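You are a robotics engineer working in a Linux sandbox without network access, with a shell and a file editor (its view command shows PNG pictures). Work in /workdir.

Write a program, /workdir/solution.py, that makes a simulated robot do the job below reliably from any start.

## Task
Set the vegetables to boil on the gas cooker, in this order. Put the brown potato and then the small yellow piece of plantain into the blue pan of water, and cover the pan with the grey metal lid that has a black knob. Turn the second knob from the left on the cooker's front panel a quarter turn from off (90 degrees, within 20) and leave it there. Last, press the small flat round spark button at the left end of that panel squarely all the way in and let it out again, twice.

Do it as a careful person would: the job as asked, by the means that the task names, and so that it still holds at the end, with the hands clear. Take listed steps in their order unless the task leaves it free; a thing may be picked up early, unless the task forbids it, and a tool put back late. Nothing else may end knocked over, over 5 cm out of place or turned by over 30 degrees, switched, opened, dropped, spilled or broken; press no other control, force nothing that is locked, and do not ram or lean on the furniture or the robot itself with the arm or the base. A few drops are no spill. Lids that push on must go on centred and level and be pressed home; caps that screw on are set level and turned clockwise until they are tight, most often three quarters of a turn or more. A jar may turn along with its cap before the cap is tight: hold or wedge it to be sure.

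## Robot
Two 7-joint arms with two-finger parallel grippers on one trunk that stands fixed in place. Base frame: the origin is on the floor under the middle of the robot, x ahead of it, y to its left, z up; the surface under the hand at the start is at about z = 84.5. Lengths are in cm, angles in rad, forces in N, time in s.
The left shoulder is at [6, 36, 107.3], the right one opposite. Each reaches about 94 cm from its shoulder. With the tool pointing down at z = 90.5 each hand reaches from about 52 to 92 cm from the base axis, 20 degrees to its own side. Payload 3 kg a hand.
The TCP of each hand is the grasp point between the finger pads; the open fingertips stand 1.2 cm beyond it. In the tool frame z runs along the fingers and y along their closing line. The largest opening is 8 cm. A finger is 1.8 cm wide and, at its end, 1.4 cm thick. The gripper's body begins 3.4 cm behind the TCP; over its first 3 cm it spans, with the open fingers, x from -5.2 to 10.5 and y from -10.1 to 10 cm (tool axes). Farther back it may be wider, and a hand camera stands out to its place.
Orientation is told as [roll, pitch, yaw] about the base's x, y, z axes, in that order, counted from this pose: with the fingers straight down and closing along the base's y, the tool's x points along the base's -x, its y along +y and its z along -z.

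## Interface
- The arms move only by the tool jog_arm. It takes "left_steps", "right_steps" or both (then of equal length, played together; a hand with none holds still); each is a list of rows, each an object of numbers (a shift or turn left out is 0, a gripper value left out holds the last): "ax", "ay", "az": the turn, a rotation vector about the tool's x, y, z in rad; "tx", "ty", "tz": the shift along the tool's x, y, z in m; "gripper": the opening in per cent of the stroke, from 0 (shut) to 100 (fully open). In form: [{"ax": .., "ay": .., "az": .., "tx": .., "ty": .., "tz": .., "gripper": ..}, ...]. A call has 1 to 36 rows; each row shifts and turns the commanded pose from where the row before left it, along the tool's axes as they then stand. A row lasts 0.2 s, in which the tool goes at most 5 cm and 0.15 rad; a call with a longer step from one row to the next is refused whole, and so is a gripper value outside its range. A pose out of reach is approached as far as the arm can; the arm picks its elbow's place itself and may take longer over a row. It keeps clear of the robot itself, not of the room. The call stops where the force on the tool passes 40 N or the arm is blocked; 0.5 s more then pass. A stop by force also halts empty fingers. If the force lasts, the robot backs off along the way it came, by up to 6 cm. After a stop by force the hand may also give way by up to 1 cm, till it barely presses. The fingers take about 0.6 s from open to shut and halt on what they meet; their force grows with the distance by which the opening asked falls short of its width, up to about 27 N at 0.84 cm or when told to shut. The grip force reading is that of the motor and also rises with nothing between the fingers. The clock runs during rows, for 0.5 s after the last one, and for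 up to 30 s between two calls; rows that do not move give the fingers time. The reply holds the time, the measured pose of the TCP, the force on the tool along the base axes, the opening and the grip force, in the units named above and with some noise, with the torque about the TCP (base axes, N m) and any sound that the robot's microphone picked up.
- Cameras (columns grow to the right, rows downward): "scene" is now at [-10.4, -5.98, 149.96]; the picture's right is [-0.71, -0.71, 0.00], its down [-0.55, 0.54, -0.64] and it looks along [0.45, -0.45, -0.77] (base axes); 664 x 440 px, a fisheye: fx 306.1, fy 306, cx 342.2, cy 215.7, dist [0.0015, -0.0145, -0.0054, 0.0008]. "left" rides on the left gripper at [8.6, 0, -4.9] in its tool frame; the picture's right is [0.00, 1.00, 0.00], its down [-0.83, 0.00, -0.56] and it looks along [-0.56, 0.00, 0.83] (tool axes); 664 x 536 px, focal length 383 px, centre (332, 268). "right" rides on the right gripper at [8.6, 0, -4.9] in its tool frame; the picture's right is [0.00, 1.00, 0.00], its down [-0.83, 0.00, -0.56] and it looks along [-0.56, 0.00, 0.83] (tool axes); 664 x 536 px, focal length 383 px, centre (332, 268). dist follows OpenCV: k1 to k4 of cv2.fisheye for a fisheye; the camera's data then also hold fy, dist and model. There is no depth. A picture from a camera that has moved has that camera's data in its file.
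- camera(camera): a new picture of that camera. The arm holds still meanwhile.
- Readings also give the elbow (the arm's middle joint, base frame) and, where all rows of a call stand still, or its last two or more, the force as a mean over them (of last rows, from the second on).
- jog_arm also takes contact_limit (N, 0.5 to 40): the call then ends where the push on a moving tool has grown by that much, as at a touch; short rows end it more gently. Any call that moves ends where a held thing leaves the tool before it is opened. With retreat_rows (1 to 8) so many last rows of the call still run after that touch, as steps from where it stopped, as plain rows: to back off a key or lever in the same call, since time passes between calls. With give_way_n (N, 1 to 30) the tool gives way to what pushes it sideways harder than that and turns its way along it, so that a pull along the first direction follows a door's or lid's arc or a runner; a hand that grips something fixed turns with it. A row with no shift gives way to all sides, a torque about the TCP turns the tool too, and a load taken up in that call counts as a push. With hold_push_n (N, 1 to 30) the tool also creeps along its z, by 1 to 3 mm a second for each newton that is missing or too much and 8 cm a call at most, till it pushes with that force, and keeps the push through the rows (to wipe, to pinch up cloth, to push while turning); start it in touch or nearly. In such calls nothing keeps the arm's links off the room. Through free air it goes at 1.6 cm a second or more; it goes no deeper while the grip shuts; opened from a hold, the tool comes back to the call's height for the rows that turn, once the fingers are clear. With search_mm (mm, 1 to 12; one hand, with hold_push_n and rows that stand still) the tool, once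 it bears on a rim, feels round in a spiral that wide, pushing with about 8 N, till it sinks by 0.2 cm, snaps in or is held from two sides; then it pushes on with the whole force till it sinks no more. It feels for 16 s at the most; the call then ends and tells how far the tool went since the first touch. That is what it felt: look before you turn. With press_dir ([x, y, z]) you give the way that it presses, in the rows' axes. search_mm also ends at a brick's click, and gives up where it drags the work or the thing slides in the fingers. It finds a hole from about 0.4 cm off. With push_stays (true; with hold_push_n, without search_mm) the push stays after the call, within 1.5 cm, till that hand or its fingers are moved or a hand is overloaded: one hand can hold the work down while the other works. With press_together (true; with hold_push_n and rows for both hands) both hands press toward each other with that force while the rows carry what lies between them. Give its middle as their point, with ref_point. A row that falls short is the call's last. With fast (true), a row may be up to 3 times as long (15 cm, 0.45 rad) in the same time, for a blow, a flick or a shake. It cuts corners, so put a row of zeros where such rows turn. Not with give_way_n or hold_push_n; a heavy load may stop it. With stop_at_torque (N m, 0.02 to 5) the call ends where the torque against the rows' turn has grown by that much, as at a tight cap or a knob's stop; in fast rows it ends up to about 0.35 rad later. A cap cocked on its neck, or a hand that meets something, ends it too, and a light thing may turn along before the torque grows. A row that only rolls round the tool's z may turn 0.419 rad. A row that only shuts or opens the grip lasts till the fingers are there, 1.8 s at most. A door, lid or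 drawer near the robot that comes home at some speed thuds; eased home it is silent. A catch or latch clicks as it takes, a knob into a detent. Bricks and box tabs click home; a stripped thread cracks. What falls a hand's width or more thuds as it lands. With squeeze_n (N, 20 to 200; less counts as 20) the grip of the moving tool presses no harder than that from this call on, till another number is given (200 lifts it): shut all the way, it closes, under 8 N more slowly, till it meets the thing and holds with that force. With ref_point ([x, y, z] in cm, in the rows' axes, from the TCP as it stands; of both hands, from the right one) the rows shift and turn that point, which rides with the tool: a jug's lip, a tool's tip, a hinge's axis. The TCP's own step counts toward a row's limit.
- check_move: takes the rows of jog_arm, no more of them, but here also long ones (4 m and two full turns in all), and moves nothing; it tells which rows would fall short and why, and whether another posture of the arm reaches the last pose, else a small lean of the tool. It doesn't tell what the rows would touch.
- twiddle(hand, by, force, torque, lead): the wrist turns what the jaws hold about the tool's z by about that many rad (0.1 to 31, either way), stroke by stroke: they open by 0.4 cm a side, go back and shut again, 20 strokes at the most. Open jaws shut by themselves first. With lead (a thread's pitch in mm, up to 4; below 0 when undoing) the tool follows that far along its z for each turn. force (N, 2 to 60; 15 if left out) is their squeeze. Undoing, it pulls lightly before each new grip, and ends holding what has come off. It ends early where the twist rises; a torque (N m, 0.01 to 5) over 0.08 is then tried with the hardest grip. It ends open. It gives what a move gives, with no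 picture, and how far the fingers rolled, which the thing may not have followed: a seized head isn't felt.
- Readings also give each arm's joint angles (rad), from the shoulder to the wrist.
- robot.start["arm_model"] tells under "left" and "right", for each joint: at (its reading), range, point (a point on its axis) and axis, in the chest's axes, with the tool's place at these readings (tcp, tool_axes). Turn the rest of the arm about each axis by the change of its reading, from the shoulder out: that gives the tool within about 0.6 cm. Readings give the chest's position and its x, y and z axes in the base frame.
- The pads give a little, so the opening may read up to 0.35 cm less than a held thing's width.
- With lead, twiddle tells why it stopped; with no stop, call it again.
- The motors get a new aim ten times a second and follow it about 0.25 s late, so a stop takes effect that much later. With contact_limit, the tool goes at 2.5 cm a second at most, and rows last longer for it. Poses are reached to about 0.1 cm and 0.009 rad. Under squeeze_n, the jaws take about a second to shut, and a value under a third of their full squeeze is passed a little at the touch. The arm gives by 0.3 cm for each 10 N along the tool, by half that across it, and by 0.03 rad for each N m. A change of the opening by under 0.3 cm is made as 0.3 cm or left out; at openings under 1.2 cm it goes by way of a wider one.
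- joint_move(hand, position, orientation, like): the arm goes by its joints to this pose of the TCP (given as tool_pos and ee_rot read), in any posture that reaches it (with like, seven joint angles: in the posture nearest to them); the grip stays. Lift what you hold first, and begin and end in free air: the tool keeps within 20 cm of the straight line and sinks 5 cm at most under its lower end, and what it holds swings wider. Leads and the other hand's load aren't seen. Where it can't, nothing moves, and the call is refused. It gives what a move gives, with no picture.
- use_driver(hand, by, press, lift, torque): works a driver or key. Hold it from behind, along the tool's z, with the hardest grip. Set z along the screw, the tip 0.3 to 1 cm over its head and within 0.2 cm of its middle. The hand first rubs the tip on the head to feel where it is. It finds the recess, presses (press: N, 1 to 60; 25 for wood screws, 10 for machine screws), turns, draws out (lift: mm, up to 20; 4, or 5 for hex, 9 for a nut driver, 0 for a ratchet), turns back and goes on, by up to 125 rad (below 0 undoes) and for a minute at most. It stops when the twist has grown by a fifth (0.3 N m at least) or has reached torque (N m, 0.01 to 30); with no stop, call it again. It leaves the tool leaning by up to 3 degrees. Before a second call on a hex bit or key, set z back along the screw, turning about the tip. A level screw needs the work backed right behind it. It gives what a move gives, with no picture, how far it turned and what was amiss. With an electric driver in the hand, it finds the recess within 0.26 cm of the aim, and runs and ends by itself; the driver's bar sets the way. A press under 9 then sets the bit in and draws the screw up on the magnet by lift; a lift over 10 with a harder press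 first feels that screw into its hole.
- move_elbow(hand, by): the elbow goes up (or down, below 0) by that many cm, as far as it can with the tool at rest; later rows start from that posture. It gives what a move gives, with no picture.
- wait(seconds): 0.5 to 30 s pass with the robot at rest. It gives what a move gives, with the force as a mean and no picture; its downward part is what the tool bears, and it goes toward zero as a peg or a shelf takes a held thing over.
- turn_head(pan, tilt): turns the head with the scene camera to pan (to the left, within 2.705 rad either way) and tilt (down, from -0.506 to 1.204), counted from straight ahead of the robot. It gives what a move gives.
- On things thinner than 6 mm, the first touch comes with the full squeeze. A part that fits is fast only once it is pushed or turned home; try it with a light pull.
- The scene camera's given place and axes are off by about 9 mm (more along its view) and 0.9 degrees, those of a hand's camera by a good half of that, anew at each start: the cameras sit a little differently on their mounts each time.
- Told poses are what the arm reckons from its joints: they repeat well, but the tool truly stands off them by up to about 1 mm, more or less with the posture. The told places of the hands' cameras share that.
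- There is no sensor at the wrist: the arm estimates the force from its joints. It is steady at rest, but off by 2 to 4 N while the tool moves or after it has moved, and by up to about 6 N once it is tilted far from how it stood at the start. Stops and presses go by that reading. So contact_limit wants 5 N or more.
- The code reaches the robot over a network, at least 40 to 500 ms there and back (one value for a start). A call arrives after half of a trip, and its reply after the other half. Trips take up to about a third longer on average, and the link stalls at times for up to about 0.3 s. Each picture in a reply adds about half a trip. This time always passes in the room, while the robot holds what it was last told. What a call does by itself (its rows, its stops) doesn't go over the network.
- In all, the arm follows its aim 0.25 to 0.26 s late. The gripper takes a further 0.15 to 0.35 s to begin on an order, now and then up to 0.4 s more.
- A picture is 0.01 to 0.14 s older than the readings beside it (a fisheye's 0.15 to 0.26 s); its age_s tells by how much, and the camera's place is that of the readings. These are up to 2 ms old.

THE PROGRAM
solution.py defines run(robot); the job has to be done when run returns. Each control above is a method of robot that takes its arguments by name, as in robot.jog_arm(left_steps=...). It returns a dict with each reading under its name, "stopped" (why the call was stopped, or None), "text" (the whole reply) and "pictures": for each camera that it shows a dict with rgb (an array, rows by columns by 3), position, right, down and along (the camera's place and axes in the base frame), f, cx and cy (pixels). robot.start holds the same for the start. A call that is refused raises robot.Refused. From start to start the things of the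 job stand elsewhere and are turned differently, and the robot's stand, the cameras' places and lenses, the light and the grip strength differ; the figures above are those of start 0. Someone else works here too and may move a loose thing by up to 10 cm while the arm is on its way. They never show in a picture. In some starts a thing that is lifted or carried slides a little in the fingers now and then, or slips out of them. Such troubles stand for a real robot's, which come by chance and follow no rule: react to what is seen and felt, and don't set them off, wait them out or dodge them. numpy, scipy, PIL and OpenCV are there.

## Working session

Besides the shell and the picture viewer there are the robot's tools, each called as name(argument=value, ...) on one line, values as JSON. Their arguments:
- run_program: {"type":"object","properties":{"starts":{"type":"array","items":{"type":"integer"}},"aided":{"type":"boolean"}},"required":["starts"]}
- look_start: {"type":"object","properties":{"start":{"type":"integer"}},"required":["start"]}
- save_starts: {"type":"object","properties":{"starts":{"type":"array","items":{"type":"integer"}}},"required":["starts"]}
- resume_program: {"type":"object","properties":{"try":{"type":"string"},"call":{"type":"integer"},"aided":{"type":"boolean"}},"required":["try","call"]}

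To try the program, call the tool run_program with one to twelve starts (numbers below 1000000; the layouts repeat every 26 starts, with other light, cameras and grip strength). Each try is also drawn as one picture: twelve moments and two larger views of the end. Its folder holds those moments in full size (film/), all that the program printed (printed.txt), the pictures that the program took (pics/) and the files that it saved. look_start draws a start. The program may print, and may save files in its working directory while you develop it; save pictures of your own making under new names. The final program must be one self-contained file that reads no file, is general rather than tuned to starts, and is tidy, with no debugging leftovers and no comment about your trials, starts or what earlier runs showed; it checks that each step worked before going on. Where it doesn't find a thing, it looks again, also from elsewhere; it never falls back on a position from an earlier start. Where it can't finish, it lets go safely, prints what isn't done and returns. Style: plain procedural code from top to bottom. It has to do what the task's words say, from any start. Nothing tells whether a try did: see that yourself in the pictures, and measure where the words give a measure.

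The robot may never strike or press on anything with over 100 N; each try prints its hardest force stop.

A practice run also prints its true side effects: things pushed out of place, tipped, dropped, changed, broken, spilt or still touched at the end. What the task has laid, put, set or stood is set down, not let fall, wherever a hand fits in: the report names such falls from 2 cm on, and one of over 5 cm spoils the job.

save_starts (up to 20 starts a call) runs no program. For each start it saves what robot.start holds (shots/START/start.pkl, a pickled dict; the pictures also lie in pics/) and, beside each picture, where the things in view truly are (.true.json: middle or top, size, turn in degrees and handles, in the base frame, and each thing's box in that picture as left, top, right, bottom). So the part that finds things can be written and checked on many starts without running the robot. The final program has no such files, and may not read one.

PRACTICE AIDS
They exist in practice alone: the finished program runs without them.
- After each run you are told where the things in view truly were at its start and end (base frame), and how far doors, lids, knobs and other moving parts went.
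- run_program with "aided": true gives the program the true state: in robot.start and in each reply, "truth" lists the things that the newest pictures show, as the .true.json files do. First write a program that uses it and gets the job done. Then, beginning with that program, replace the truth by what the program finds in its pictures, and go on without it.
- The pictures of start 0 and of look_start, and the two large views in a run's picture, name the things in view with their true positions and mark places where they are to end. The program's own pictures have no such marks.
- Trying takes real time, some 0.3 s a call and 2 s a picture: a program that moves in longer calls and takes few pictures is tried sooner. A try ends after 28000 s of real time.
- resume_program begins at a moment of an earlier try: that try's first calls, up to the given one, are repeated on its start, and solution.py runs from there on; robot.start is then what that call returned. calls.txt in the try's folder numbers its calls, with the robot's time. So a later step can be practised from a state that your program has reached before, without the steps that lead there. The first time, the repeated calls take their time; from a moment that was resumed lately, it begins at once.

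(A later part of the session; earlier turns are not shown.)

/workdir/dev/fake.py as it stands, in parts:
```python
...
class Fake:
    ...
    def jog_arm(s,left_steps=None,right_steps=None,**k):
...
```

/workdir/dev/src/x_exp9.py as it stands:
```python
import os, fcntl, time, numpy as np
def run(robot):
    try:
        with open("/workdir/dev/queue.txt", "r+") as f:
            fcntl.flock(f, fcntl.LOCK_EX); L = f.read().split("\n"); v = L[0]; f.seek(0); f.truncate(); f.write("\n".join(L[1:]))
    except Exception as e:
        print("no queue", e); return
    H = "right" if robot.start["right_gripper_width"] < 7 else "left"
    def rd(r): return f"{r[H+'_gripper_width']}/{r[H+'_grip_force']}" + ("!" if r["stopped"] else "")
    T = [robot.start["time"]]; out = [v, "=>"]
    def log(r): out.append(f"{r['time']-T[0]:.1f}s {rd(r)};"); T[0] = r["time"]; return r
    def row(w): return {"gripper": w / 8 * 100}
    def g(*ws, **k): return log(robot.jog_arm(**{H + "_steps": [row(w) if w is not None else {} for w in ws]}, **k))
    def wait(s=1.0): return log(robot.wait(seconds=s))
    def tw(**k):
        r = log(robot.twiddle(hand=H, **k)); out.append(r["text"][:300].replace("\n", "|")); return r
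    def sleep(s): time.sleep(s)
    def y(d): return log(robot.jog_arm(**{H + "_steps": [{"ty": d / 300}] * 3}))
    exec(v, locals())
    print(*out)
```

View /workdir/view/a.png

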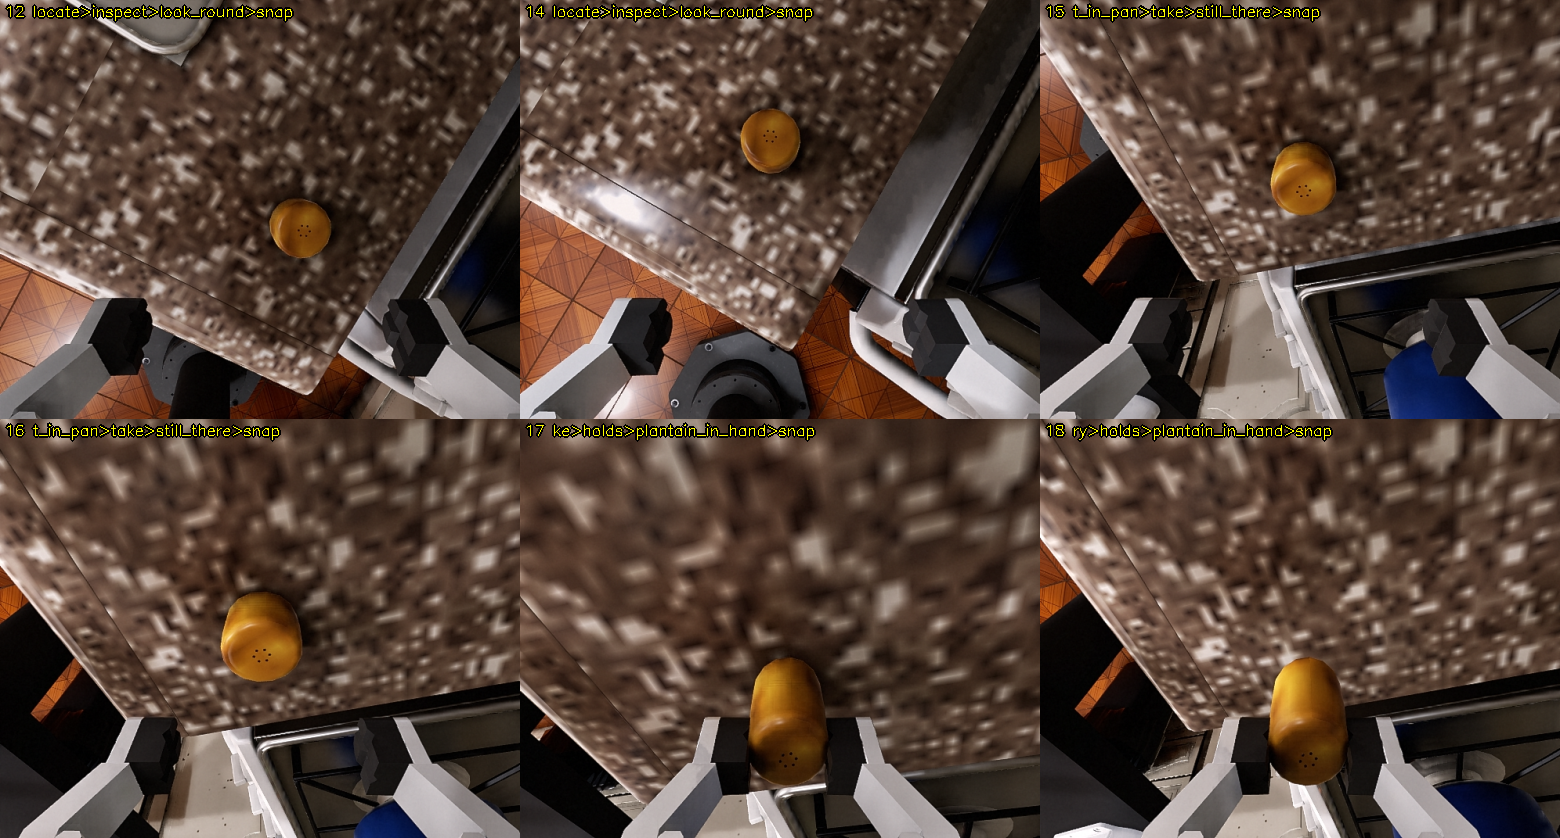

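```bash
cd /workdir/runs; for d in 03[0-9]_* 04[0-8]_* 049_* 05* 06* 07[0-5]*; do echo "$d: $(cat $d/printed.txt | tr '\n' '|' | cut -c1-420)"; done
```

```text
030_start16: 2.0s 3.14/0.9! (3.18/2.3)|
031_start16: 2.0s 4.19/0.2! (3.22/1.4)|
033_start16: 1.8s 3.32/6.6; 1.9s 3.33/5.8; 2.0s 3.33/5.7; 1.9s 3.35/5.6; 1.9s 3.32/6.2; 1.8s 3.32/6.4; 2.2s 3.33/6.0; 1.0s 3.28/8.9; 1.9s 3.32/6.4; 1.9s 3.32/6.0; 1.9s 3.32/5.9; 1.9s 3.33/5.8; 1.9s 3.35/6.2; 1.9s 3.3/7.1; 1.9s 3.33/5.9; 1.9s 3.36/4.9; 1.9s 3.35/5.3; 2.0s 3.33/5.8; 2.0s 3.33/6.2; 1.2s 3.28/8.7; 1.9s 3.35/5.8; 1.9s 3.35/5.4; 2.0s 3.33/6.2; 1.9s 3.35/5.6; 1.9s 3.3/6.6; 1.9s 3.33/6.5; 1.9s 3.33/5.9; 1.9s 3.35/5.5; 1.
034_start16: 3.3 1.4s 3.28/13.5 (3.28/14.4); 1.0s 3.28/14.1 (3.28/13.6); 1.1s 3.28/13.5 (3.28/13.9); 1.1s 3.28/13.8 (3.28/13.8)|3.2 1.6s 3.28/16.1 (3.28/16.8); 1.6s 3.28/16.2 (3.28/16.3); 1.7s 3.28/15.8 (3.28/16.3); 1.9s 3.28/15.7 (3.28/16.3)|3.15 1.9s 3.28/16.2 (3.28/16.4); 1.9s 3.28/16.3 (3.28/16.1); 1.9s 3.28/16.1 (3.28/15.9); 1.9s 3.28/15.5 (3.28/16.9)|3.1 1.9s 3.28/15.7 (3.28/15.7); 1.9s 3.28/16.0 (3.28/16.3); 1.9s 3.28/16.2
035_start0: 2.9: 2.0s 3.33/13.4 (3.33/13.5); 2.9: 1.9s 3.33/12.7 (3.33/12.9); 2.9: 1.8s 3.33/13.0 (3.33/12.9)|
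036_start0: 3.1: 1.4s 3.39/8.4 (3.39/8.6); 3.0: 1.2s 3.36/9.8 (3.36/10.0); 2.8: 1.2s 3.33/14.6 (3.33/14.5); 2.8: 1.8s 3.29/15.4 (3.29/15.8); 2.75: 1.9s 3.29/15.7 (3.29/15.0); 2.7: 2.0s 3.25/15.7 (3.25/16.1); 2.65: 1.9s 3.25/16.2 (3.25/15.9); 2.6: 1.8s 3.18/17.0 (3.18/15.9)|
037_start16: 3.0: 1.9s 3.16/6.4 (3.16/6.8); 3.0: 1.2s 3.16/7.5 (3.16/6.6); 3.0: 1.9s 3.16/7.3 (3.16/7.4); 3.0: 1.7s 3.16/7.0 (3.16/7.3); 3.0: 1.2s 3.16/7.0 (3.16/7.0); 3.0: 1.7s 3.16/7.2 (3.16/7.0); 3.0: 1.3s 3.16/6.8 (3.16/6.9); 3.0: 1.3s 3.16/7.3 (3.16/6.7); 3.0: 1.7s 3.16/7.6 (3.16/6.9); 3.0: 1.1s 3.16/6.8 (3.16/6.7)|
038_start0: 3.5: 3.57/2.6; 3.4: 3.53/3.2; 3.3: 3.5/4.6; 3.45: 3.22/19.8!; 3.35: 3.43/2.4; 3.5: 3.39/3.2; 3.4: 3.46/2.5; 3.3: 3.39/3.9; 3.45: 3.5/0.7; 3.35: 3.08/19.7!|
039_start16: (0, 0.6) None 3.25/11.6 3.19/7.6|(0.3, 0.6) None 3.18/8.1 3.21/6.8|(-0.3, 0.6) None 3.22/6.4 3.23/9.2|(0, 1.0) None 3.16/6.9 3.19/8.1|(0.3, 1.0) None 3.19/5.1 3.14/8.6|(-0.3, 1.0) None 3.12/8.9 3.18/6.3|(0, 1.3) None 3.21/6.0 3.19/6.7|(0, 0.3) None 3.21/4.6 3.21/5.4|(0.3, 0.3) None 3.18/5.9 3.19/6.1|(0.6, 0.6) stopped in row 3 (right hand): 3.21/7.5 3.21/9.2|(-0.5, 0.8) None 3.16/8.2 3.21/6.3|(-0.5, 0.4) None 3.16/7.
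040_start0: None [63.19, -16.88, 90.62] [0.003, 0.798, 1.352]|None [63.1, -17.19, 90.32] [1.0, -1.6, -3.1]|3.2 3.43/6.3 [1.0, -1.5, -2.9]|3.2 3.43/7.3 [0.9, -1.7, -3.0]|3.05 3.39/10.2 [0.5, -1.4, -2.8]|3.05 3.39/9.9 [0.6, -1.8, -2.7]|3.05 3.39/10.1 [0.7, -1.4, -3.0]|3.05 3.39/9.7 [0.7, -1.5, -2.8]|3.2 3.43/6.8 [0.9, -1.7, -2.9]|
041_start16: (0, 1.0) None 2.86/15.7! 3.23/0.0 3.23/0.0|
042_start0: 6.0 3.2 1.4s 3.43/6.8 1.8s 3.43/6.9 1.2s 3.43/5.6 1.2s 3.43/6.9|5.0 3.2 1.2s 3.43/7.0 1.4s 3.43/6.2 1.2s 3.43/6.1 1.2s 3.43/6.9|4.2 3.2 1.2s 3.43/6.9 1.4s 3.43/7.0 1.0s 3.43/7.6 1.2s 3.43/6.3|3.9 3.2 1.0s 3.43/7.7 1.2s 3.43/6.9 1.2s 3.43/7.2 1.2s 3.43/6.3|6.0 3.1 1.2s 3.39/9.3 1.4s 3.39/8.6 1.2s 3.39/7.8 1.2s 3.39/8.7|5.0 3.1 1.2s 3.39/8.3 1.2s 3.39/7.6 1.2s 3.39/8.0 1.2s 3.39/8.2|4.2 3.1 1.1s 3.39/8.0 1.2s 3.39/8.1 
043_start16: 3.9 3.3 1.0s 3.37/7.9 1.8s 3.43/5.7 1.9s 3.4/6.7 1.9s 3.44/4.8|4.2 3.3 0.9s 3.44/5.2 1.7s 3.43/5.7 1.7s 3.42/6.0 1.9s 3.44/5.0|5.0 3.3 2.0s 3.44/4.4 1.1s 3.44/5.2 1.8s 3.44/8.2 2.1s 3.44/4.9|6.0 3.3 1.7s 3.43/5.3 1.9s 3.42/5.7 1.8s 3.42/5.6 1.9s 3.43/5.0|3.9 3.25 1.8s 3.39/6.7 1.0s 3.35/8.0 1.9s 3.39/5.5 1.8s 3.39/5.9|4.2 3.25 1.7s 3.39/5.9 2.1s 3.37/6.3 1.9s 3.37/6.4 1.9s 3.36/6.8|5.0 3.25 2.0s 3.37/6.5 1.7s 3.39/6.
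044_start16: 1.6s 3.32/6.3 1.7s 3.32/6.2 2.2s 3.32/6.0 1.1s 3.28/10.5 1.2s 3.3/6.3 1.9s 3.32/5.7 2.1s 3.32/6.4 1.3s 3.3/6.5|ht_joint angles: [0.728, 1.295, -0.012, 0.721, 0.026, 0.33, -3.161]|right_elbow: [30.43, -14.3, 107.99]|right joints allow a turn about the tool's z of: [5.585, -0.524]|chest position: [0.01, -0.0, 107.29]|chest axes: [[1.0, 0.0, 0.0], [0.0, 1.0, 0.0], [0.0, 0.0, 1.0]]|head pan, tilt: [-0.141, 0.81]|
045_start16: 4.0 0: 1.2s 3.37/8.3; 0.1: 1.9s 3.39/6.4; -0.1: 1.9s 3.37/6.8; 0.2: 1.7s 3.39/5.2; -0.2: 2.3s 3.26/0.8!;|
046_start0: 3.45 1.0s 3.39/0.1 (0.1); 1.0s 3.39/0.0 (0.0); 1.2s 3.39/0.1 (0.2)|3.4 1.2s 3.39/0.0 (0.1); 1.0s 3.39/0.0 (0.0); 1.2s 3.39/0.0 (0.0)|3.35 1.2s 3.39/0.1 (0.1); 1.2s 3.39/0.0 (0.0); 1.0s 3.39/0.0 (0.1)|3.3 1.4s 3.29/11.4 (11.5); 1.4s 3.29/11.6 (11.9); 1.4s 3.29/12.1 (11.8)|3.25 1.4s 3.25/26.3! (26.0); 1.5s 3.25/26.1! (26.0); 1.5s 3.25/26.1! (26.4)|3.2 2.0s 3.25/15.8 (15.5); 2.0s 3.25/16.2 (15.6); 1.9s 3.25/16.2 (16.1)|
047_start16: 2.1 3.29/3.4!; KICK 1.5 2.95/9.0; 1.7 2.95/8.8; 1.8 2.95/8.9; 1.9 2.95/9.1; 1.9 2.94/10.1; 1.9 2.95/8.9; 1.8 2.95/9.3; 1.7 2.93/9.8; 1.8 2.95/8.7; 1.8 2.95/9.2; 1.8 2.93/10.6; 1.7 2.95/8.2; 1.7 2.93/10.7; 1.7 2.94/9.4; 1.6 2.93/9.8; 1.9 2.94/7.8; 1.9 2.95/7.5; 1.9 2.94/8.9; 1.0 2.9/11.3; 1.1 2.93/9.1; 2.0 2.93/9.1; 1.9 2.93/8.9; 1.5 2.93/8.0; 1.7 2.94/8.4; 1.8 2.95/8.7; 1.9 2.93/9.1; 2.0 2.93/9.2; 1.7 2.93/9.6; 1.2 2
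048_start16: 8.0 1.3 3.25/10.5 3.22/0.5 3.22/0.4; 1.5 3.21/0.7 3.21/0.8 3.21/0.5; 1.2 3.21/0.1 3.21/0.3 3.21/0.4; 1.3 3.21/0.5 3.21/0.5 3.21/0.0; 1.4 3.21/0.9 3.21/0.3 3.21/1.1; 1.2 3.21/0.4 3.21/0.6 3.21/0.3;|6.0 1.3 3.22/0.4 3.22/0.1 3.22/0.3; 1.3 3.23/0.4 3.23/0.8 3.23/0.6; 1.2 3.23/0.3 3.23/0.4 3.23/0.8; 1.3 3.25/0.1 3.25/0.3 3.25/0.2; 1.3 3.25/0.3 3.25/0.1 3.25/0.3; 1.3 3.25/0.2 3.25/0.1 3.25/0.0;|4.0 1.2 3.25/0.1 3.25/0.1 3
049_start104: right pitch 0 3.2: 1.4s 3.43/5.8 (3.43/6.1); 3.2: 1.5s 3.43/6.5 (3.43/6.5); 3.2: 1.3s 3.43/6.5 (3.43/6.4); 3.2: 2.0s 3.43/6.9 (3.43/7.0); 3.0: 2.1s 3.35/11.6 (3.35/11.4); 3.0: 1.8s 3.35/11.7 (3.35/11.2); 3.2: 1.3s 3.43/6.6 (3.43/6.5);|
049_start16: left pitch -0 3.2: 1.9s 3.36/6.4 (3.36/6.9); 3.2: 1.7s 3.35/7.5 (3.35/6.7); 3.2: 1.9s 3.35/6.7 (3.35/7.1); 3.2: 2.4s 3.35/6.3 (3.35/6.4); 3.0: 1.9s 3.16/5.7 (3.16/6.5); 3.0: 1.7s 3.16/7.4 (3.16/7.1); 3.2: 1.2s 3.28/2.9 (3.29/3.7);|
049_start36: right pitch 0 3.2: 1.5s 3.22/32.4 (3.18/0.3); 3.2: 1.5s 3.18/0.4 (3.18/0.5); 3.2: 1.7s 3.22/0.1 (3.22/0.4); 3.2: 5.9s 3.22/0.3 (3.22/0.2); 3.0: 2.0s 2.66/22.3! (3.03/0.3); 3.0: 1.7s 2.89/3.8 (2.89/3.9); 3.2: 1.5s 3.18/0.0 (3.18/0.0);|
049_start42: left pitch 0 3.2: 1.3s 3.37/5.6 (3.37/6.2); 3.2: 1.3s 3.34/6.9 (3.34/6.2); 3.2: 1.5s 3.39/5.3 (3.39/5.7); 3.2: 1.4s 3.34/6.2 (3.34/6.4); 3.0: 1.4s 3.19/8.9 (3.19/8.6); 3.0: 1.4s 3.21/8.5 (3.21/7.9); 3.2: 1.3s 3.32/4.2 (3.32/3.5);|
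049_start52: right pitch 0 3.2: 1.3s 3.41/6.6 (3.41/7.1); 3.2: 1.3s 3.41/6.3 (3.41/6.1); 3.2: 1.3s 3.41/6.1 (3.41/5.8); 3.2: 1.2s 3.41/6.8 (3.41/6.4); 3.0: 2.0s 3.32/11.6 (3.32/12.5); 3.0: 2.0s 3.32/12.0 (3.32/11.8); 3.2: 1.3s 3.41/5.8 (3.41/6.2);|
049_start68: left pitch -0 3.2: 1.8s 3.36/8.9 (3.36/8.9); 3.2: 1.4s 3.36/8.6 (3.36/8.9); 3.2: 1.3s 3.38/9.0 (3.36/8.7); 3.2: 1.3s 3.38/8.4 (3.38/8.8); 3.0: 2.0s 3.26/11.6 (3.26/11.9); 3.0: 2.0s 3.22/12.1 (3.22/12.3); 3.2: 2.1s 3.32/5.9 (3.32/6.2);|
049_start78: right pitch -0 3.2: 2.2s 3.41/5.9 (3.41/6.4); 3.2: 1.4s 3.35/9.0 (3.38/7.3); 3.2: 1.3s 3.38/9.1 (3.38/8.9); 3.2: 1.4s 3.41/8.9 (3.38/8.9); 3.0: 1.9s 3.32/12.5 (3.32/12.6); 3.0: 2.0s 3.32/11.7 (3.32/12.1); 3.2: 2.2s 3.38/8.0 (3.38/7.8);|
049_start9: left pitch -0 3.2: 2.1s 3.42/7.2 (3.42/7.2); 3.2: 1.5s 3.42/7.3 (3.42/7.9); 3.2: 2.6s 3.42/7.3 (3.42/7.5); 3.2: 2.0s 3.42/7.2 (3.42/7.4); 3.0: 2.2s 3.36/11.0 (3.36/11.0); 3.0: 2.0s 3.31/12.0 (3.31/11.8); 3.2: 1.5s 3.39/7.6 (3.39/6.8);|
050_start36: g(3.2); wait(); g(6); g(3.2); wait() => 1.5s 3.22/33.3; 1.9s 3.18/0.5; 1.5s 5.99/0.1; 1.5s 3.18/0.3; 1.9s 3.18/0.8;|
051_start36: sleep(0.13); g(3.2); wait(); g(6); g(3.2); wait() => 2.4s 3.37/10.5; 1.9s 3.37/9.7; 1.4s 5.96/0.1; 2.3s 3.37/9.5; 1.9s 3.37/10.0;|
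052_start36: g(3.2, squeeze_n=20); wait(); g(6); g(3.2); wait() => 2.5s 3.37/10.2; 1.9s 3.37/9.7; 1.7s 5.96/0.1; 2.5s 3.37/10.0; 1.9s 3.37/10.2;|
053_start36: tw(by=-0.1, force=4, lead=-0.5); wait(); g(6); g(3.2); wait() => 6.1s 4.59/0.1; time: 53.6|left_tool_pos: [38.59, 36.02, 104.45]|left_ee_rot: [-0.187, 0.182, -0.815]|left_contact_force: [-0.4, 0.0, 0.0]|left_mean force: [-0.45, 0.03, 0.0]|left_torque: [-0.02, -0.11, -0.12]|left_gripper_width: 7.99|left_grip_force: 0.0|left_joint angles: [0.012, -0.499, -0.01, 2.601, -0.005, 1.3 1.9s 4.59/0.1; 1.5s 5.96/0.0; 1.5s 3.22
054_start36: -3.11/30(3.18/0) [ask 3.08] y3.00/5 r3.00/4 a3.11/2 [ask 2.96] w3.00/5 -3.00/6 y2.92/10(3.00/1) [ask 2.84] r3.00/7 a2.92/12(2.96/9) w2.96/8 -2.96/9 y2.96/8 r2.85/5 a2.85/5! w2.85/4 -2.55/24!(2.85/2) [ask 2.72] y2.77/2 [ask 2.6] r2.70/4 a2.70/4 w2.55/30(2.37/26) -2.63/2 [ask 2.48] y2.55/5 r2.29/27! a2.52/3 [ask 2.36] w2.44/4 -2.26/30! y2.37/5 r2.18/28! a2.41/3 [ask 2.24] w2.37/5 -2.22/0! [ask 2.12] y2.11/0 [ask 2.0] r
055_start36: g(3.0); wait(); g(6); g(3.2); g(6) => 2.4s 3.18/9.4; 1.9s 3.18/8.9; 1.7s 5.96/0.1; 1.5s 3.29/3.9; 1.5s 5.99/0.1;|
056_start36: sleep(0.05); g(3.0); wait(); g(6); g(3.2); g(6) => 2.4s 3.18/9.4; 1.9s 3.18/8.9; 1.7s 5.96/0.1; 1.5s 3.29/3.9; 1.5s 5.99/0.1;|
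057_start36: g(3.32); wait(); g(6); g(3.2); g(6) => 1.7s 2.92/20.0!; 1.9s 3.33/0.0; 1.5s 6.03/0.1; 1.5s 3.11/3.9; 1.4s 5.99/0.1;|
058_start36: sleep(0.05); g(3.32); wait(); g(6); g(3.2); g(6) => 1.6s 3.44/5.8; 1.9s 3.44/5.3; 1.5s 5.96/0.1; 2.0s 3.37/9.6; 1.5s 5.96/0.1;|
059_start36: sleep(0.05); g(3.2, squeeze_n=20); wait(); g(6); g(3.2); g(6) => 2.6s 3.37/10.2; 1.9s 3.37/9.7; 1.7s 5.96/0.1; 2.4s 3.37/10.4; 1.5s 5.96/0.0;|
060_start36: sleep(0.05); g(3.2); wait(); g(6); g(3.2); g(6) => 2.3s 3.37/10.4; 1.8s 3.37/9.7; 1.6s 5.96/0.1; 2.2s 3.37/9.5; 1.5s 5.96/0.1;|
061_start68: 0:1.8:3.36/9 12:1.5:3.36/8 5:1.3:3.36/8 17:1.5:3.38/9 9:1.4:3.36/9 2:1.4:3.36/9 14:1.4:3.36/8 7:1.6:3.36/9 19:1.4:3.36/10 11:1.3:3.36/10 4:1.3:3.36/9 16:1.4:3.36/8 8:1.4:3.36/9 1:1.3:3.36/9 13:1.4:3.38/9 5:2.0:3.36/10 18:1.5:3.36/9 10:1.6:3.36/9 2:1.3:3.36/8 15:1.4:3.38/9 7:1.4:3.36/10 20:1.5:3.36/10 12:1.4:3.36/9 4:1.5:3.36/9 17:1.5:3.38/8 9:1.4:3.38/9 1:1.4:3.38/9 14:1.8:3.36/9 6:1.5:3.36/9 18:1.5:3.36/8 11:1.5:3.3
062_start36: 3.11/30 0:1.5:3.22/0|
063_start36: 3.37/10 0:2.3:3.37/10 12:2.3:3.37/10 5:2.2:3.37/10 17:2.5:3.37/9 9:2.4:3.37/9 2:2.3:3.37/9 14:2.2:3.37/10 7:2.0:3.37/10 19:1.7:3.37/9 11:2.2:3.37/10 4:2.5:3.37/9 16:2.2:3.37/10 8:2.2:3.37/10 1:2.1:3.37/9 13:2.4:3.37/9 5:2.1:3.37/10 18:2.3:3.37/10 10:2.2:3.37/10 2:2.2:3.37/10 15:2.1:3.37/9 y7:2.1:3.37/9 y20:2.5:3.37/10 y12:1.6:3.37/10 y4:2.1:3.37/10 y17:2.7:3.37/9 y9:2.4:3.37/10 y1:2.1:3.37/9 y14:2.3:3.37/10 y6:2.1:3.
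064_start36: y(1.4); y(-1.15); g(3.2); g(6) => 1.5s 5.99/0.2; 1.5s 5.99/0.1; 2.2s 3.37/11.0; 1.3s 6.07/0.0;|
065_start36: y(1.4); y(-1.15); sleep(0.033); g(3.2); g(6) => 1.5s 5.99/0.2; 1.5s 5.99/0.1; 1.5s 3.22/33.2; 1.3s 6.03/0.0;|
066_start36: y(1.4); y(-1.15); sleep(0.066); g(3.2); g(6) => 1.5s 5.99/0.2; 1.5s 5.99/0.1; 2.3s 3.37/11.0; 1.5s 6.07/0.0;|
067_start36: sleep(0.075); g(3.08); g(6) => 2.3s 3.22/11.0; 1.5s 6.03/0.0;|
068_start36: sleep(0.09); g(3.08); g(6) => 2.3s 3.22/11.0; 1.5s 6.03/0.0;|
069_start36: g(3.08); g(6) => 2.2s 3.22/11.0; 1.5s 6.03/0.0;|
070_start36: sleep(0.025); g(3.08); g(6) => 2.3s 3.22/11.0; 1.4s 6.03/0.0;|
071_start36: sleep(0.06); g(3.08); g(6) => 2.3s 3.22/11.0; 1.5s 6.03/0.0;|
072_start16: g(3.08); wait(); g(6) => 1.9s 3.22/6.3; 1.6s 3.22/6.7; 1.1s 6.02/0.0;|
073_start16: sleep(0.025); g(3.08); wait(); g(6) => 1.9s 3.22/6.3; 1.6s 3.22/6.7; 1.1s 6.02/0.0;|
074_start16: sleep(0.05); g(3.08); wait(); g(6) => 1.9s 3.23/8.6; 1.6s 3.23/9.1; 1.1s 6.03/0.0;|
075_start16: sleep(0.075); g(3.08); wait(); g(6) => 2.0s 3.23/8.6; 1.5s 3.23/9.1; 1.2s 6.03/0.0;|
```

```bash
cd /workdir/runs; cat 054_start36/solution.py; cat 054_start36/printed.txt | cut -c1-1500; echo; cat 038_start0/solution.py | tail -15; echo; cat 048_start16/solution.py | tail -22; echo; tail -12 046_start0/solution.py
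```

```text
import time, numpy as np
def run(robot):
    H = "right" if robot.start["right_gripper_width"] < 7 else "left"
    rng = np.random.default_rng(3)
    def jog(rows, **k): return robot.jog_arm(**{H + "_steps": rows}, **k)
    def g(w, **k): return jog([{"gripper": w / 8 * 100}], **k)
    def rd(r): return f"{r[H+'_gripper_width']:.2f}/{r[H+'_grip_force']:.0f}" + ("!" if r["stopped"] else "")
    roll, y, ask = 0.0, 0.0, 3.2
    time.sleep(0.13)
    out = []
    for i in range(110):
        kind = "-yraw"[i % 5]
        if kind == "y":
            new = rng.choice([-0.3, -0.15, 0.15, 0.3]); new = -np.sign(y) * abs(new) if y else new
            jog([{"ty": new / 100}]); y += new
        if kind == "r":
            new = rng.uniform(-0.7, 0.7); jog([{"az": (new - roll) / 4}] * 4); roll = new
        if kind == "a":
            jog([{"tz": -0.02}] * 2); g(0); g(6); jog([{"tz": 0.02}] * 2)
        if kind == "w": robot.wait(seconds=6)
        time.sleep(rng.uniform(0, 0.1))
        r = g(ask); r2 = robot.wait(seconds=0.5)
        out.append(f"{kind}{rd(r)}" + (f"({rd(r2)})" if abs(r2[H+'_grip_force'] - r[H+'_grip_force']) > 2 else ""))
        if r2[H + "_grip_force"] < 4: ask = round(ask - 0.12, 2); out.append(f"[ask {ask}]")
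        g(6)
    print(*out)
-3.11/30(3.18/0) [ask 3.08] y3.00/5 r3.00/4 a3.11/2 [ask 2.96] w3.00/5 -3.00/6 y2.92/10(3.00/1) [ask 2.84] r3.00/7 a2.92/12(2.96/9) w2.96/8 -2.96/9 y2.96/8 r2.85/5 a2.85/5! w2.85/4 -2.55/24!(2.85/2) [ask 2.72] y2.77/2 [ask 2.6] r2.70/4 a2.70/4 w2.55/30(2.37/26) -2.63/2 [ask 2.48] y2.55/5 r2.29/27! a2.52/3 [ask 2.36] w2.44/4 -2.26/30! y2.37/5 r2.18/28! a2.41/3 [ask 2.24] w2.37/5 -2.22/0! [ask 2.12] y2.11/0 [ask 2.0] r2.04/0 [ask 1.88] a1.85/0 [ask 1.76] w1.55/1 [ask 1.64] -1.63/0 [ask 1.52] y1.55/0 [ask 1.4] r1.41/0 [ask 1.28] a1.29/0 [ask 1.16] w1.15/0 [ask 1.04] -1.00/0 [ask 0.92] y0.93/0 [ask 0.8] r0.74/0 [ask 0.68] a0.70/0 [ask 0.56] w0.52/0 [ask 0.44] -0.41/0 [ask 0.32] y0.26/0 [ask 0.2] r0.11/0 [ask 0.08] a0.00/27 w0.00/26 -0.00/27 y0.00/27 r0.00/19 a0.00/27 w0.00/27 -0.00/27 y0.00/27 r0.00/28 a0.00/27 w0.00/24 -0.00/25 y0.00/25 r0.00/27 a0.00/23 w0.00/26 -0.00/24 y0.00/27 r0.00/26 a0.00/20 w0.00/27 -0.00/26 y0.00/26 r0.00/27 a0.00/26 w0.00/27 -0.00/24 y0.00/27 r0.00/27 a0.00/27 w0.00/27 -0.00/23 y0.00/26 r0.00/28 a0.00/28 w0.00/27 -0.00/24 y0.00/26 r0.00/27 a0.00/25 w0.00/19 -0.00/27 y0.00/27 r0.00/27 a0.00/27 w0.00/27 -0.00/27 y0.00/25 r0.00/25 a0.00/24 w0.00/28 -0.00/25 y0.00/25 r0.00/27 a0.00/26 w0.00/27 -0.00/27 y0.00/27 r0.00/28 a0.00/26 w0.00/27

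ASKS = [3.5, 3.4, 3.3, 3.45, 3.35] * 8
def run(robot):
    H = "right" if robot.start["right_gripper_width"] < 7 else "left"
    def rd(r): return f"{r[H+'_gripper_width']}/{r[H+'_grip_force']}" + ("!" if r["stopped"] else "")
    def jog(rows, **k): return robot.jog_arm(**{H + "_steps": rows}, **k)
    def g(w): return {"gripper": w / 8 * 100}
    t = robot.start["time"]; line = []
    for ask in ASKS:
        r = jog([g(ask)]); a = rd(r); dt = r["time"] - t
        r = robot.wait(seconds=0.8)
        line.append(f"{ask}: {a}")
        if r[H + "_gripper_width"] < 3.2 or r["stopped"]: break
        t = jog([g(6)])["time"]
    print("; ".join(line))

import time
def run(robot):
    H = "right"
    def rd(r): return f"{r[H+'_gripper_width']}/{r[H+'_grip_force']}" + ("!" if r["stopped"] else "")
    def jog(rows, **k): return robot.jog_arm(**{H + "_steps": rows}, **k)
    def g(w): return {"gripper": w / 8 * 100}
    jog([{"tx": -0.0045, "tz": -0.004, "ty": 0.0006}] * 2)
    for back in (8.0, 6.0, 4.0):
        line = []
        for k in range(6):
            t = jog([g(back)])["time"]
            r = jog([dict(g(3.2), tz=0.002)]); a = f"{r['time']-t:.1f} {rd(r)}"
            time.sleep(1.0)
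            r = robot.wait(seconds=0.5); b = rd(r)
            r = robot.wait(seconds=1.0)
            line.append(f"{a} {b} {rd(r)};")
            jog([g(6.0)]); jog([{"tz": -0.002}])
        print(back, *line)

    def rd(r): return f"{r[H+'_gripper_width']}/{r[H+'_grip_force']}" + ("!" if r["stopped"] else "")
    def jog(rows, **k): return robot.jog_arm(**{H + "_steps": rows}, **k)
    def g(w): return {"gripper": w / 8 * 100}
    t = robot.start["time"]
    for ask in (3.45, 3.4, 3.35, 3.3, 3.25, 3.2, 3.15, 3.1, 3.0, 2.9, 2.8, 2.7, 2.6, 2.4):
        line = []
        for i in range(3):
            r = jog([g(ask)]); a = rd(r); dt = r["time"] - t
            r = robot.wait(seconds=0.8)
            line.append(f"{dt:.1f}s {a} ({r[H+'_grip_force']})")
            t = jog([g(5.5)])["time"]
        print(ask, "; ".join(line))
```

```bash
cd /workdir/dev; cat > /workdir/solution.py <<'E'
import time, numpy as np
def run(robot):
    H = "left"
    t0 = robot.start["time"]
    r = robot.check_move(left_steps=[{}]); print("check", {k: v for k, v in r.items() if k != "pictures"})
    r = robot.camera(camera=H); print("cam", {k: v for k, v in r.items() if k not in ("pictures", "truth")}, {k: v for k, v in r["pictures"][H].items() if k != "rgb"})
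    print([t for t in r.get("truth", []) if "plant" in str(t)])
    r = robot.wait(seconds=0.5); print("wait", r["time"] - t0); t0 = r["time"]
    pan, tilt = r["head pan, tilt"]
    for i in range(3):
        r = robot.turn_head(pan=pan, tilt=tilt); print("head", r["time"] - t0); t0 = r["time"]
    for i in range(2):
        try:
            r = robot.move_elbow(hand="right", by=0.0); print("elbow", r["time"] - t0); t0 = r["time"]
        except robot.Refused as e: print(e)
    for i in range(2):
        r = robot.jog_arm(right_steps=[{}]); print("jog", r["time"] - t0); t0 = r["time"]
E
```

```text
(no output)
```

resume_program(try="076_start3", call=90, aided=true)

```text
start 3: the program ran to its end; ended at 154 s after 10 calls; force stops 0; side effects: none; picture: runs/077_start3/film.png
truly, at the start (base frame, cm): potato middle [91.8, 27.3, 91.2], turned -35.0 degrees; milk pan middle [72.0, -14.4, 91.9], turned -90.0 degrees; fried plantain piece middle [62.9, 20.9, 89.9], turned -66.0 degrees; pot lid middle [79.5, -31.0, 89.9], turned -90.0 degrees; front left ring knob middle [53.5, -13.7, 79.8], turned to 0.0 degrees (shut 0.0, open 150.0); spark button middle [54.3, 1.6, 79.6], slid to -0.0 (shut 0.0, open 0.3); burner cap middle [72.0, -31.0, 86.3], turned -90.0 degrees; front right ring knob middle [53.5, -21.7, 79.8], turned to 0.0 degrees (shut 0.0, open 150.0); back right ring knob middle [53.5, -29.7, 79.8], turned to 0.0 degrees (shut 0.0, open 150.0); pan support middle [83.5, -31.0, 86.1], turned -90.0 degrees; oven knob middle [53.5, -38.2, 79.8], turned to 0.0 degrees (shut 0.0, open 190.0)
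truly, at the end (base frame, cm): potato middle [70.4, -4.3, 90.4], turned -115.0 degrees; milk pan middle [72.0, -14.4, 91.9], turned -90.0 degrees; fried plantain piece middle [62.9, 20.9, 89.9], turned -66.0 degrees; pot lid middle [79.5, -31.0, 89.9], turned -90.0 degrees; front left ring knob middle [53.5, -13.7, 79.8], turned to 0.0 degrees (shut 0.0, open 150.0); spark button middle [54.3, 1.6, 79.6], slid to -0.0 (shut 0.0, open 0.3); back left ring knob middle [53.5, -5.7, 79.8], turned to 0.0 degrees (shut 0.0, open 150.0); pan support middle [83.5, -7.4, 86.1], turned -90.0 degrees; burner cap middle [95.0, -7.4, 86.3], turned -90.0 degrees; dish soap tub middle [106.2, 25.5, 91.8], turned -128.0 degrees; dish sponge middle [106.2, 25.5, 93.8]; front right ring knob middle [53.5, -21.7, 79.8], turned to 0.0 degrees (shut 0.0, open 150.0)
truly, parts that move: front left ring knob turns from 0 (shut) to 150 (open) degrees: 0 at the start, 0 to 0 on the way, 0 at the end; spark button slides from 0 (shut) to 3 (open) mm: -0 at the start, -0 to -0 on the way, -0 at the end; front right ring knob turns from 0 (shut) to 150 (open) degrees: 0 at the start, 0 to 0 on the way, 0 at the end; back right ring knob turns from 0 (shut) to 150 (open) degrees: 0 at the start, 0 to 0 on the way, 0 at the end; oven knob turns from 0 (shut) to 190 (open) degrees: 0 at the start, 0 to 0 on the way, 0 at the end; back left ring knob turns from 0 (shut) to 150 (open) degrees: 0 at the start, 0 to 0 on the way, 0 at the end; tap spout turns from -50 (shut) to 50 (open) degrees: -42 at the start, -42 to -42 on the way, -42 at the end; oven door turns from 0 (shut) to 88 (open) degrees: -0 at the start, -0 to -0 on the way, -0 at the end
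[85.4, 95.4]}, {'name': 'milk pan', 'centre': [72.0, -14.4, 91.9], 'size': [28.4, 13.7, 8.5], 'yaw': -90.0, 'tilt': 0, 'foot_top_z': [87.6, 96.1], 'handles': [[72.0, -23.0, 94.9]]}, {'name': 'fried plantain piece', 'centre': [62.9, 20.9, 89.9], 'size': [3.7, 3.7, 2.8], 'yaw': -66.0, 'tilt': 0, 'foot_top_z': [88.5, 91.3]}, {'name': 'pot lid', 'centre': [79.5, -31.0, 89.9], 'size': [16.6, 16.6, 4.6], 'yaw': -90.0, 'tilt': 0, 'foot_top_z': [87.6, 92.2], 'handles': [[79.5, -31.0, 91.6]]}, {'name': 'front left ring knob', 'centre': [53.5, -13.7, 79.8], 'handles': [[52.5, -13.7, 80.0]], 'moves': 'turns', 'axis': [0.98, 0.0, -0.22], 'pivot': [54.4, -13.7, 79.6], 'now': 0.0, 'shut_open': [0.0, 150.0]}, {'name': 'spark button', 'centre': [54.3, 1.6, 79.6], 'handles': [[53.9, 1.6, 79.7]], 'moves': 'slides', 'axis': [0.98, 0.0, -0.22], 'now': -0.0, 'shut_open': [0.0, 0.3]}, {'name': 'back left ring knob', 'centre': [53.5, -5.7, 79.8], 'handles': [[52.5, -5.7, 80.0]], 'moves': 'turns', 'axis': [0.98, 0.0, -0.22], 'pivot': [54.4, -5.7, 79.6], 'now': 0.0, 'shut_open': [0.0, 150.0]}, {'name': 'pan support', 'centre': [83.5, -7.4, 86.1], 'size': [22.4, 45.4, 3.2], 'yaw': -90.0, 'tilt': 0, 'foot_top_z': [84.5, 87.7]}, {'name': 'burner cap', 'centre': [95.0, -7.4, 86.3], 'size': [6.6, 6.6, 0.5], 'yaw': -90.0, 'tilt': 0, 'foot_top_z': [86.1, 86.6]}, {'name': 'dish soap tub', 'centre': [106.2, 25.5, 91.8], 'size': [11.4, 10.8, 6.6], 'yaw': -128.0, 'tilt': 0, 'foot_top_z': [88.5, 95.1]}, {'name': 'dish sponge', 'centre': [106.2, 25.5, 93.8], 'corners': [[109.5, 23.2, 94.2], [107.2, 29.4, 94.2], [102.9, 27.8, 94.2], [105.2, 21.6, 94.2]], 'top_z': 95.1}, {'name': 'front right ring knob', 'centre': [53.5, -21.7, 79.8], 'handles': [[52.5, -21.7, 80.0]], 'moves': 'turns', 'axis': [0.98, 0.0, -0.22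], 'pivot': [54.4, -21.7, 79.6], 'now': 0.0, 'shut_open': [0.0, 150.0]}]}
cam {'stopped': None, 'text': 'taken', 'taken': ''} {'position': array([65.31, 29.13, 96.01]), 'right': array([ 9.651e-01, -2.618e-01, -7.000e-04]), 'down': array([-0.2149, -0.7938,  0.569 ]), 'along': array([-0.1495, -0.5491, -0.8223]), 'f': 382.8, 'cx': 332.0, 'cy': 268.0, 'age_s': 0.023}
[{'name': 'fried plantain piece', 'centre': [62.9, 20.9, 89.9], 'size': [3.7, 3.7, 2.8], 'yaw': -66.0, 'tilt': 0, 'foot_top_z': [88.5, 91.3]}]
wait 1.200000000000017
head 1.1999999999999886
head 1.0999999999999943
head 1.1000000000000227
elbow 0.799999999999983
elbow 0.9000000000000057
jog 0.8000000000000114
jog 0.799999999999983
```

```bash
cd /workdir/dev; python - <<'E'
s=open('src/x_exp9.py').read()
s=s.replace("    exec(v, locals())","""    def ga(w, **k): return log(robot.jog_arm(**{H + "_steps": [dict(row(w), tz=1e-5)]}, **k))
    def film(n):
        for i in range(n):
            r = robot.camera(camera=H)
            out.append("%s" % [t["size"][:2] for t in r.get("truth", []) if "plantain" in t["name"]][0])
    exec(v, locals())""")
open('src/x_exp9.py','w').write(s)
E
cp src/x_exp9.py /workdir/solution.py
cat > queue.txt <<'E'
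g(3.08); wait(0.5); film(1); g(6)
sleep(0.033); g(3.08); wait(0.5); film(1); g(6)
sleep(0.066); g(3.08); wait(0.5); film(1); g(6)
ga(3.08); film(24); wait(0.5); g(6)
E
```

```text
(no output)
```

resume_program(try="076_start3", call=90, aided=true)

```text
start 3: the program ran to its end; ended at 151 s after 4 calls; force stops 0; side effects: plantain piece broken; picture: runs/078_start3/film.png
truly, at the start (base frame, cm): potato middle [91.8, 27.3, 91.2], turned -35.0 degrees; milk pan middle [72.0, -14.4, 91.9], turned -90.0 degrees; fried plantain piece middle [62.9, 20.9, 89.9], turned -66.0 degrees; pot lid middle [79.5, -31.0, 89.9], turned -90.0 degrees; front left ring knob middle [53.5, -13.7, 79.8], turned to 0.0 degrees (shut 0.0, open 150.0); spark button middle [54.3, 1.6, 79.6], slid to -0.0 (shut 0.0, open 0.3); burner cap middle [72.0, -31.0, 86.3], turned -90.0 degrees; front right ring knob middle [53.5, -21.7, 79.8], turned to 0.0 degrees (shut 0.0, open 150.0); back right ring knob middle [53.5, -29.7, 79.8], turned to 0.0 degrees (shut 0.0, open 150.0); pan support middle [83.5, -31.0, 86.1], turned -90.0 degrees; oven knob middle [53.5, -38.2, 79.8], turned to 0.0 degrees (shut 0.0, open 190.0)
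truly, at the end (base frame, cm): potato middle [70.4, -4.3, 90.4], turned -115.0 degrees; milk pan middle [72.0, -14.4, 91.9], turned -90.0 degrees; fried plantain piece middle [63.1, 20.9, 89.9], turned -64.0 degrees; pot lid middle [79.5, -31.0, 89.9], turned -90.0 degrees; front left ring knob middle [53.5, -13.7, 79.8], turned to 0.0 degrees (shut 0.0, open 150.0); spark button middle [54.3, 1.6, 79.6], slid to -0.0 (shut 0.0, open 0.3); back left ring knob middle [53.5, -5.7, 79.8], turned to 0.0 degrees (shut 0.0, open 150.0); pan support middle [83.5, -7.4, 86.1], turned -90.0 degrees; burner cap middle [95.0, -7.4, 86.3], turned -90.0 degrees; dish soap tub middle [106.2, 25.5, 91.8], turned -128.0 degrees; dish sponge middle [106.2, 25.5, 93.8]
truly, parts that move: front left ring knob turns from 0 (shut) to 150 (open) degrees: 0 at the start, 0 to 0 on the way, 0 at the end; spark button slides from 0 (shut) to 3 (open) mm: -0 at the start, -0 to -0 on the way, -0 at the end; front right ring knob turns from 0 (shut) to 150 (open) degrees: 0 at the start, 0 to 0 on the way, 0 at the end; back right ring knob turns from 0 (shut) to 150 (open) degrees: 0 at the start, 0 to 0 on the way, 0 at the end; oven knob turns from 0 (shut) to 190 (open) degrees: 0 at the start, 0 to 0 on the way, 0 at the end; back left ring knob turns from 0 (shut) to 150 (open) degrees: 0 at the start, 0 to 0 on the way, 0 at the end
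g(3.08); wait(0.5); film(1); g(6) => 2.0s 3.1/0.1!; 1.1s 3.1/0.0; [3.7, 3.7] 1.3s 6.0/0.1;
```

resume_program(try="076_start3", call=90, aided=true)

```text
start 3: the program ran to its end; ended at 150 s after 4 calls; force stops 0; side effects: plantain piece broken; picture: runs/079_start3/film.png
truly, at the start (base frame, cm): potato middle [91.8, 27.3, 91.2], turned -35.0 degrees; milk pan middle [72.0, -14.4, 91.9], turned -90.0 degrees; fried plantain piece middle [62.9, 20.9, 89.9], turned -66.0 degrees; pot lid middle [79.5, -31.0, 89.9], turned -90.0 degrees; front left ring knob middle [53.5, -13.7, 79.8], turned to 0.0 degrees (shut 0.0, open 150.0); spark button middle [54.3, 1.6, 79.6], slid to -0.0 (shut 0.0, open 0.3); burner cap middle [72.0, -31.0, 86.3], turned -90.0 degrees; front right ring knob middle [53.5, -21.7, 79.8], turned to 0.0 degrees (shut 0.0, open 150.0); back right ring knob middle [53.5, -29.7, 79.8], turned to 0.0 degrees (shut 0.0, open 150.0); pan support middle [83.5, -31.0, 86.1], turned -90.0 degrees; oven knob middle [53.5, -38.2, 79.8], turned to 0.0 degrees (shut 0.0, open 190.0)
truly, at the end (base frame, cm): potato middle [70.4, -4.3, 90.4], turned -115.0 degrees; milk pan middle [72.0, -14.4, 91.9], turned -90.0 degrees; fried plantain piece middle [63.1, 20.9, 89.9], turned -64.0 degrees; pot lid middle [79.5, -31.0, 89.9], turned -90.0 degrees; front left ring knob middle [53.5, -13.7, 79.8], turned to 0.0 degrees (shut 0.0, open 150.0); spark button middle [54.3, 1.6, 79.6], slid to -0.0 (shut 0.0, open 0.3); back left ring knob middle [53.5, -5.7, 79.8], turned to 0.0 degrees (shut 0.0, open 150.0); pan support middle [83.5, -7.4, 86.1], turned -90.0 degrees; burner cap middle [95.0, -7.4, 86.3], turned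 -90.0 degrees; dish soap tub middle [106.2, 25.5, 91.8], turned -128.0 degrees; dish sponge middle [106.2, 25.5, 93.8]
truly, parts that move: front left ring knob turns from 0 (shut) to 150 (open) degrees: 0 at the start, 0 to 0 on the way, 0 at the end; spark button slides from 0 (shut) to 3 (open) mm: -0 at the start, -0 to -0 on the way, -0 at the end; front right ring knob turns from 0 (shut) to 150 (open) degrees: 0 at the start, 0 to 0 on the way, 0 at the end; back right ring knob turns from 0 (shut) to 150 (open) degrees: 0 at the start, 0 to 0 on the way, 0 at the end; oven knob turns from 0 (shut) to 190 (open) degrees: 0 at the start, 0 to 0 on the way, 0 at the end; back left ring knob turns from 0 (shut) to 150 (open) degrees: 0 at the start, 0 to 0 on the way, 0 at the end
sleep(0.033); g(3.08); wait(0.5); film(1); g(6) => 1.6s 2.57/19.6!; 1.1s 3.1/0.0; [3.7, 3.7] 1.3s 6.0/0.1;
```

resume_program(try="076_start3", call=90, aided=true)

```text
start 3: the program ran to its end; ended at 150 s after 4 calls; force stops 0; side effects: plantain piece broken; picture: runs/080_start3/film.png
truly, at the start (base frame, cm): potato middle [91.8, 27.3, 91.2], turned -35.0 degrees; milk pan middle [72.0, -14.4, 91.9], turned -90.0 degrees; fried plantain piece middle [62.9, 20.9, 89.9], turned -66.0 degrees; pot lid middle [79.5, -31.0, 89.9], turned -90.0 degrees; front left ring knob middle [53.5, -13.7, 79.8], turned to 0.0 degrees (shut 0.0, open 150.0); spark button middle [54.3, 1.6, 79.6], slid to -0.0 (shut 0.0, open 0.3); burner cap middle [72.0, -31.0, 86.3], turned -90.0 degrees; front right ring knob middle [53.5, -21.7, 79.8], turned to 0.0 degrees (shut 0.0, open 150.0); back right ring knob middle [53.5, -29.7, 79.8], turned to 0.0 degrees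 (shut 0.0, open 150.0); pan support middle [83.5, -31.0, 86.1], turned -90.0 degrees; oven knob middle [53.5, -38.2, 79.8], turned to 0.0 degrees (shut 0.0, open 190.0)
truly, at the end (base frame, cm): potato middle [70.4, -4.3, 90.4], turned -115.0 degrees; milk pan middle [72.0, -14.4, 91.9], turned -90.0 degrees; fried plantain piece middle [63.1, 20.9, 89.9], turned -65.0 degrees; pot lid middle [79.5, -31.0, 89.9], turned -90.0 degrees; front left ring knob middle [53.5, -13.7, 79.8], turned to 0.0 degrees (shut 0.0, open 150.0); spark button middle [54.3, 1.6, 79.6], slid to -0.0 (shut 0.0, open 0.3); back left ring knob middle [53.5, -5.7, 79.8], turned to 0.0 degrees (shut 0.0, open 150.0); pan support middle [83.5, -7.4, 86.1], turned -90.0 degrees; burner cap middle [95.0, -7.4, 86.3], turned -90.0 degrees; dish soap tub middle [106.2, 25.5, 91.8], turned -128.0 degrees; dish sponge middle [106.2, 25.5, 93.8]; front right ring knob middle [53.5, -21.7, 79.8], turned to 0.0 degrees (shut 0.0, open 150.0)
truly, parts that move: front left ring knob turns from 0 (shut) to 150 (open) degrees: 0 at the start, 0 to 0 on the way, 0 at the end; spark button slides from 0 (shut) to 3 (open) mm: -0 at the start, -0 to -0 on the way, -0 at the end; front right ring knob turns from 0 (shut) to 150 (open) degrees: 0 at the start, 0 to 0 on the way, 0 at the end; back right ring knob turns from 0 (shut) to 150 (open) degrees: 0 at the start, 0 to 0 on the way, 0 at the end; oven knob turns from 0 (shut) to 190 (open) degrees: 0 at the start, 0 to 0 on the way, 0 at the end; back left ring knob turns from 0 (shut) to 150 (open) degrees: 0 at the start, 0 to 0 on the way, 0 at the end
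sleep(0.066); g(3.08); wait(0.5); film(1); g(6) => 1.6s 2.57/20.1!; 1.1s 3.1/0.0; [3.7, 3.7] 1.3s 6.0/0.1;
```

resume_program(try="076_start3", call=90, aided=true)

```text
start 3: the program ran to its end; ended at 154 s after 27 calls; force stops 0; side effects: plantain piece broken; picture: runs/081_start3/film.png
truly, at the start (base frame, cm): potato middle [91.8, 27.3, 91.2], turned -35.0 degrees; milk pan middle [72.0, -14.4, 91.9], turned -90.0 degrees; fried plantain piece middle [62.9, 20.9, 89.9], turned -66.0 degrees; pot lid middle [79.5, -31.0, 89.9], turned -90.0 degrees; front left ring knob middle [53.5, -13.7, 79.8], turned to 0.0 degrees (shut 0.0, open 150.0); spark button middle [54.3, 1.6, 79.6], slid to -0.0 (shut 0.0, open 0.3); burner cap middle [72.0, -31.0, 86.3], turned -90.0 degrees; front right ring knob middle [53.5, -21.7, 79.8], turned to 0.0 degrees (shut 0.0, open 150.0); back right ring knob middle [53.5, -29.7, 79.8], turned to 0.0 degrees (shut 0.0, open 150.0); pan support middle [83.5, -31.0, 86.1], turned -90.0 degrees; oven knob middle [53.5, -38.2, 79.8], turned to 0.0 degrees (shut 0.0, open 190.0)
truly, at the end (base frame, cm): potato middle [70.4, -4.3, 90.4], turned -115.0 degrees; milk pan middle [72.0, -14.4, 91.9], turned -90.0 degrees; fried plantain piece middle [63.1, 20.9, 89.9], turned -64.0 degrees; pot lid middle [79.5, -31.0, 89.9], turned -90.0 degrees; front left ring knob middle [53.5, -13.7, 79.8], turned to 0.0 degrees (shut 0.0, open 150.0); spark button middle [54.3, 1.6, 79.6], slid to -0.0 (shut 0.0, open 0.3); back left ring knob middle [53.5, -5.7, 79.8], turned to 0.0 degrees (shut 0.0, open 150.0); pan support middle [83.5, -7.4, 86.1], turned -90.0 degrees; burner cap middle [95.0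, -7.4, 86.3], turned -90.0 degrees; dish soap tub middle [106.2, 25.5, 91.8], turned -128.0 degrees; dish sponge middle [106.2, 25.5, 93.8]
truly, parts that move: front left ring knob turns from 0 (shut) to 150 (open) degrees: 0 at the start, 0 to 0 on the way, 0 at the end; spark button slides from 0 (shut) to 3 (open) mm: -0 at the start, -0 to -0 on the way, -0 at the end; front right ring knob turns from 0 (shut) to 150 (open) degrees: 0 at the start, 0 to 0 on the way, 0 at the end; back right ring knob turns from 0 (shut) to 150 (open) degrees: 0 at the start, 0 to 0 on the way, 0 at the end; oven knob turns from 0 (shut) to 190 (open) degrees: 0 at the start, 0 to 0 on the way, 0 at the end; back left ring knob turns from 0 (shut) to 150 (open) degrees: 0 at the start, 0 to 0 on the way, 0 at the end
ga(3.08); film(24); wait(0.5); g(6) => 2.0s 3.1/0.1!; [3.7, 3.7] [3.7, 3.7] [3.7, 3.7] [3.7, 3.7] [3.7, 3.7] [3.7, 3.7] [3.7, 3.7] [3.7, 3.7] [3.7, 3.7] [3.7, 3.7] [3.7, 3.7] [3.7, 3.7] [3.7, 3.7] [3.7, 3.7] [3.7, 3.7] [3.7, 3.7] [3.7, 3.7] [3.7, 3.7] [3.7, 3.7] [3.7, 3.7] [3.7, 3.7] [3.7, 3.7] [3.7, 3.7] [3.7, 3.7] 4.4s 3.1/0.0; 1.1s 6.0/0.1;
```

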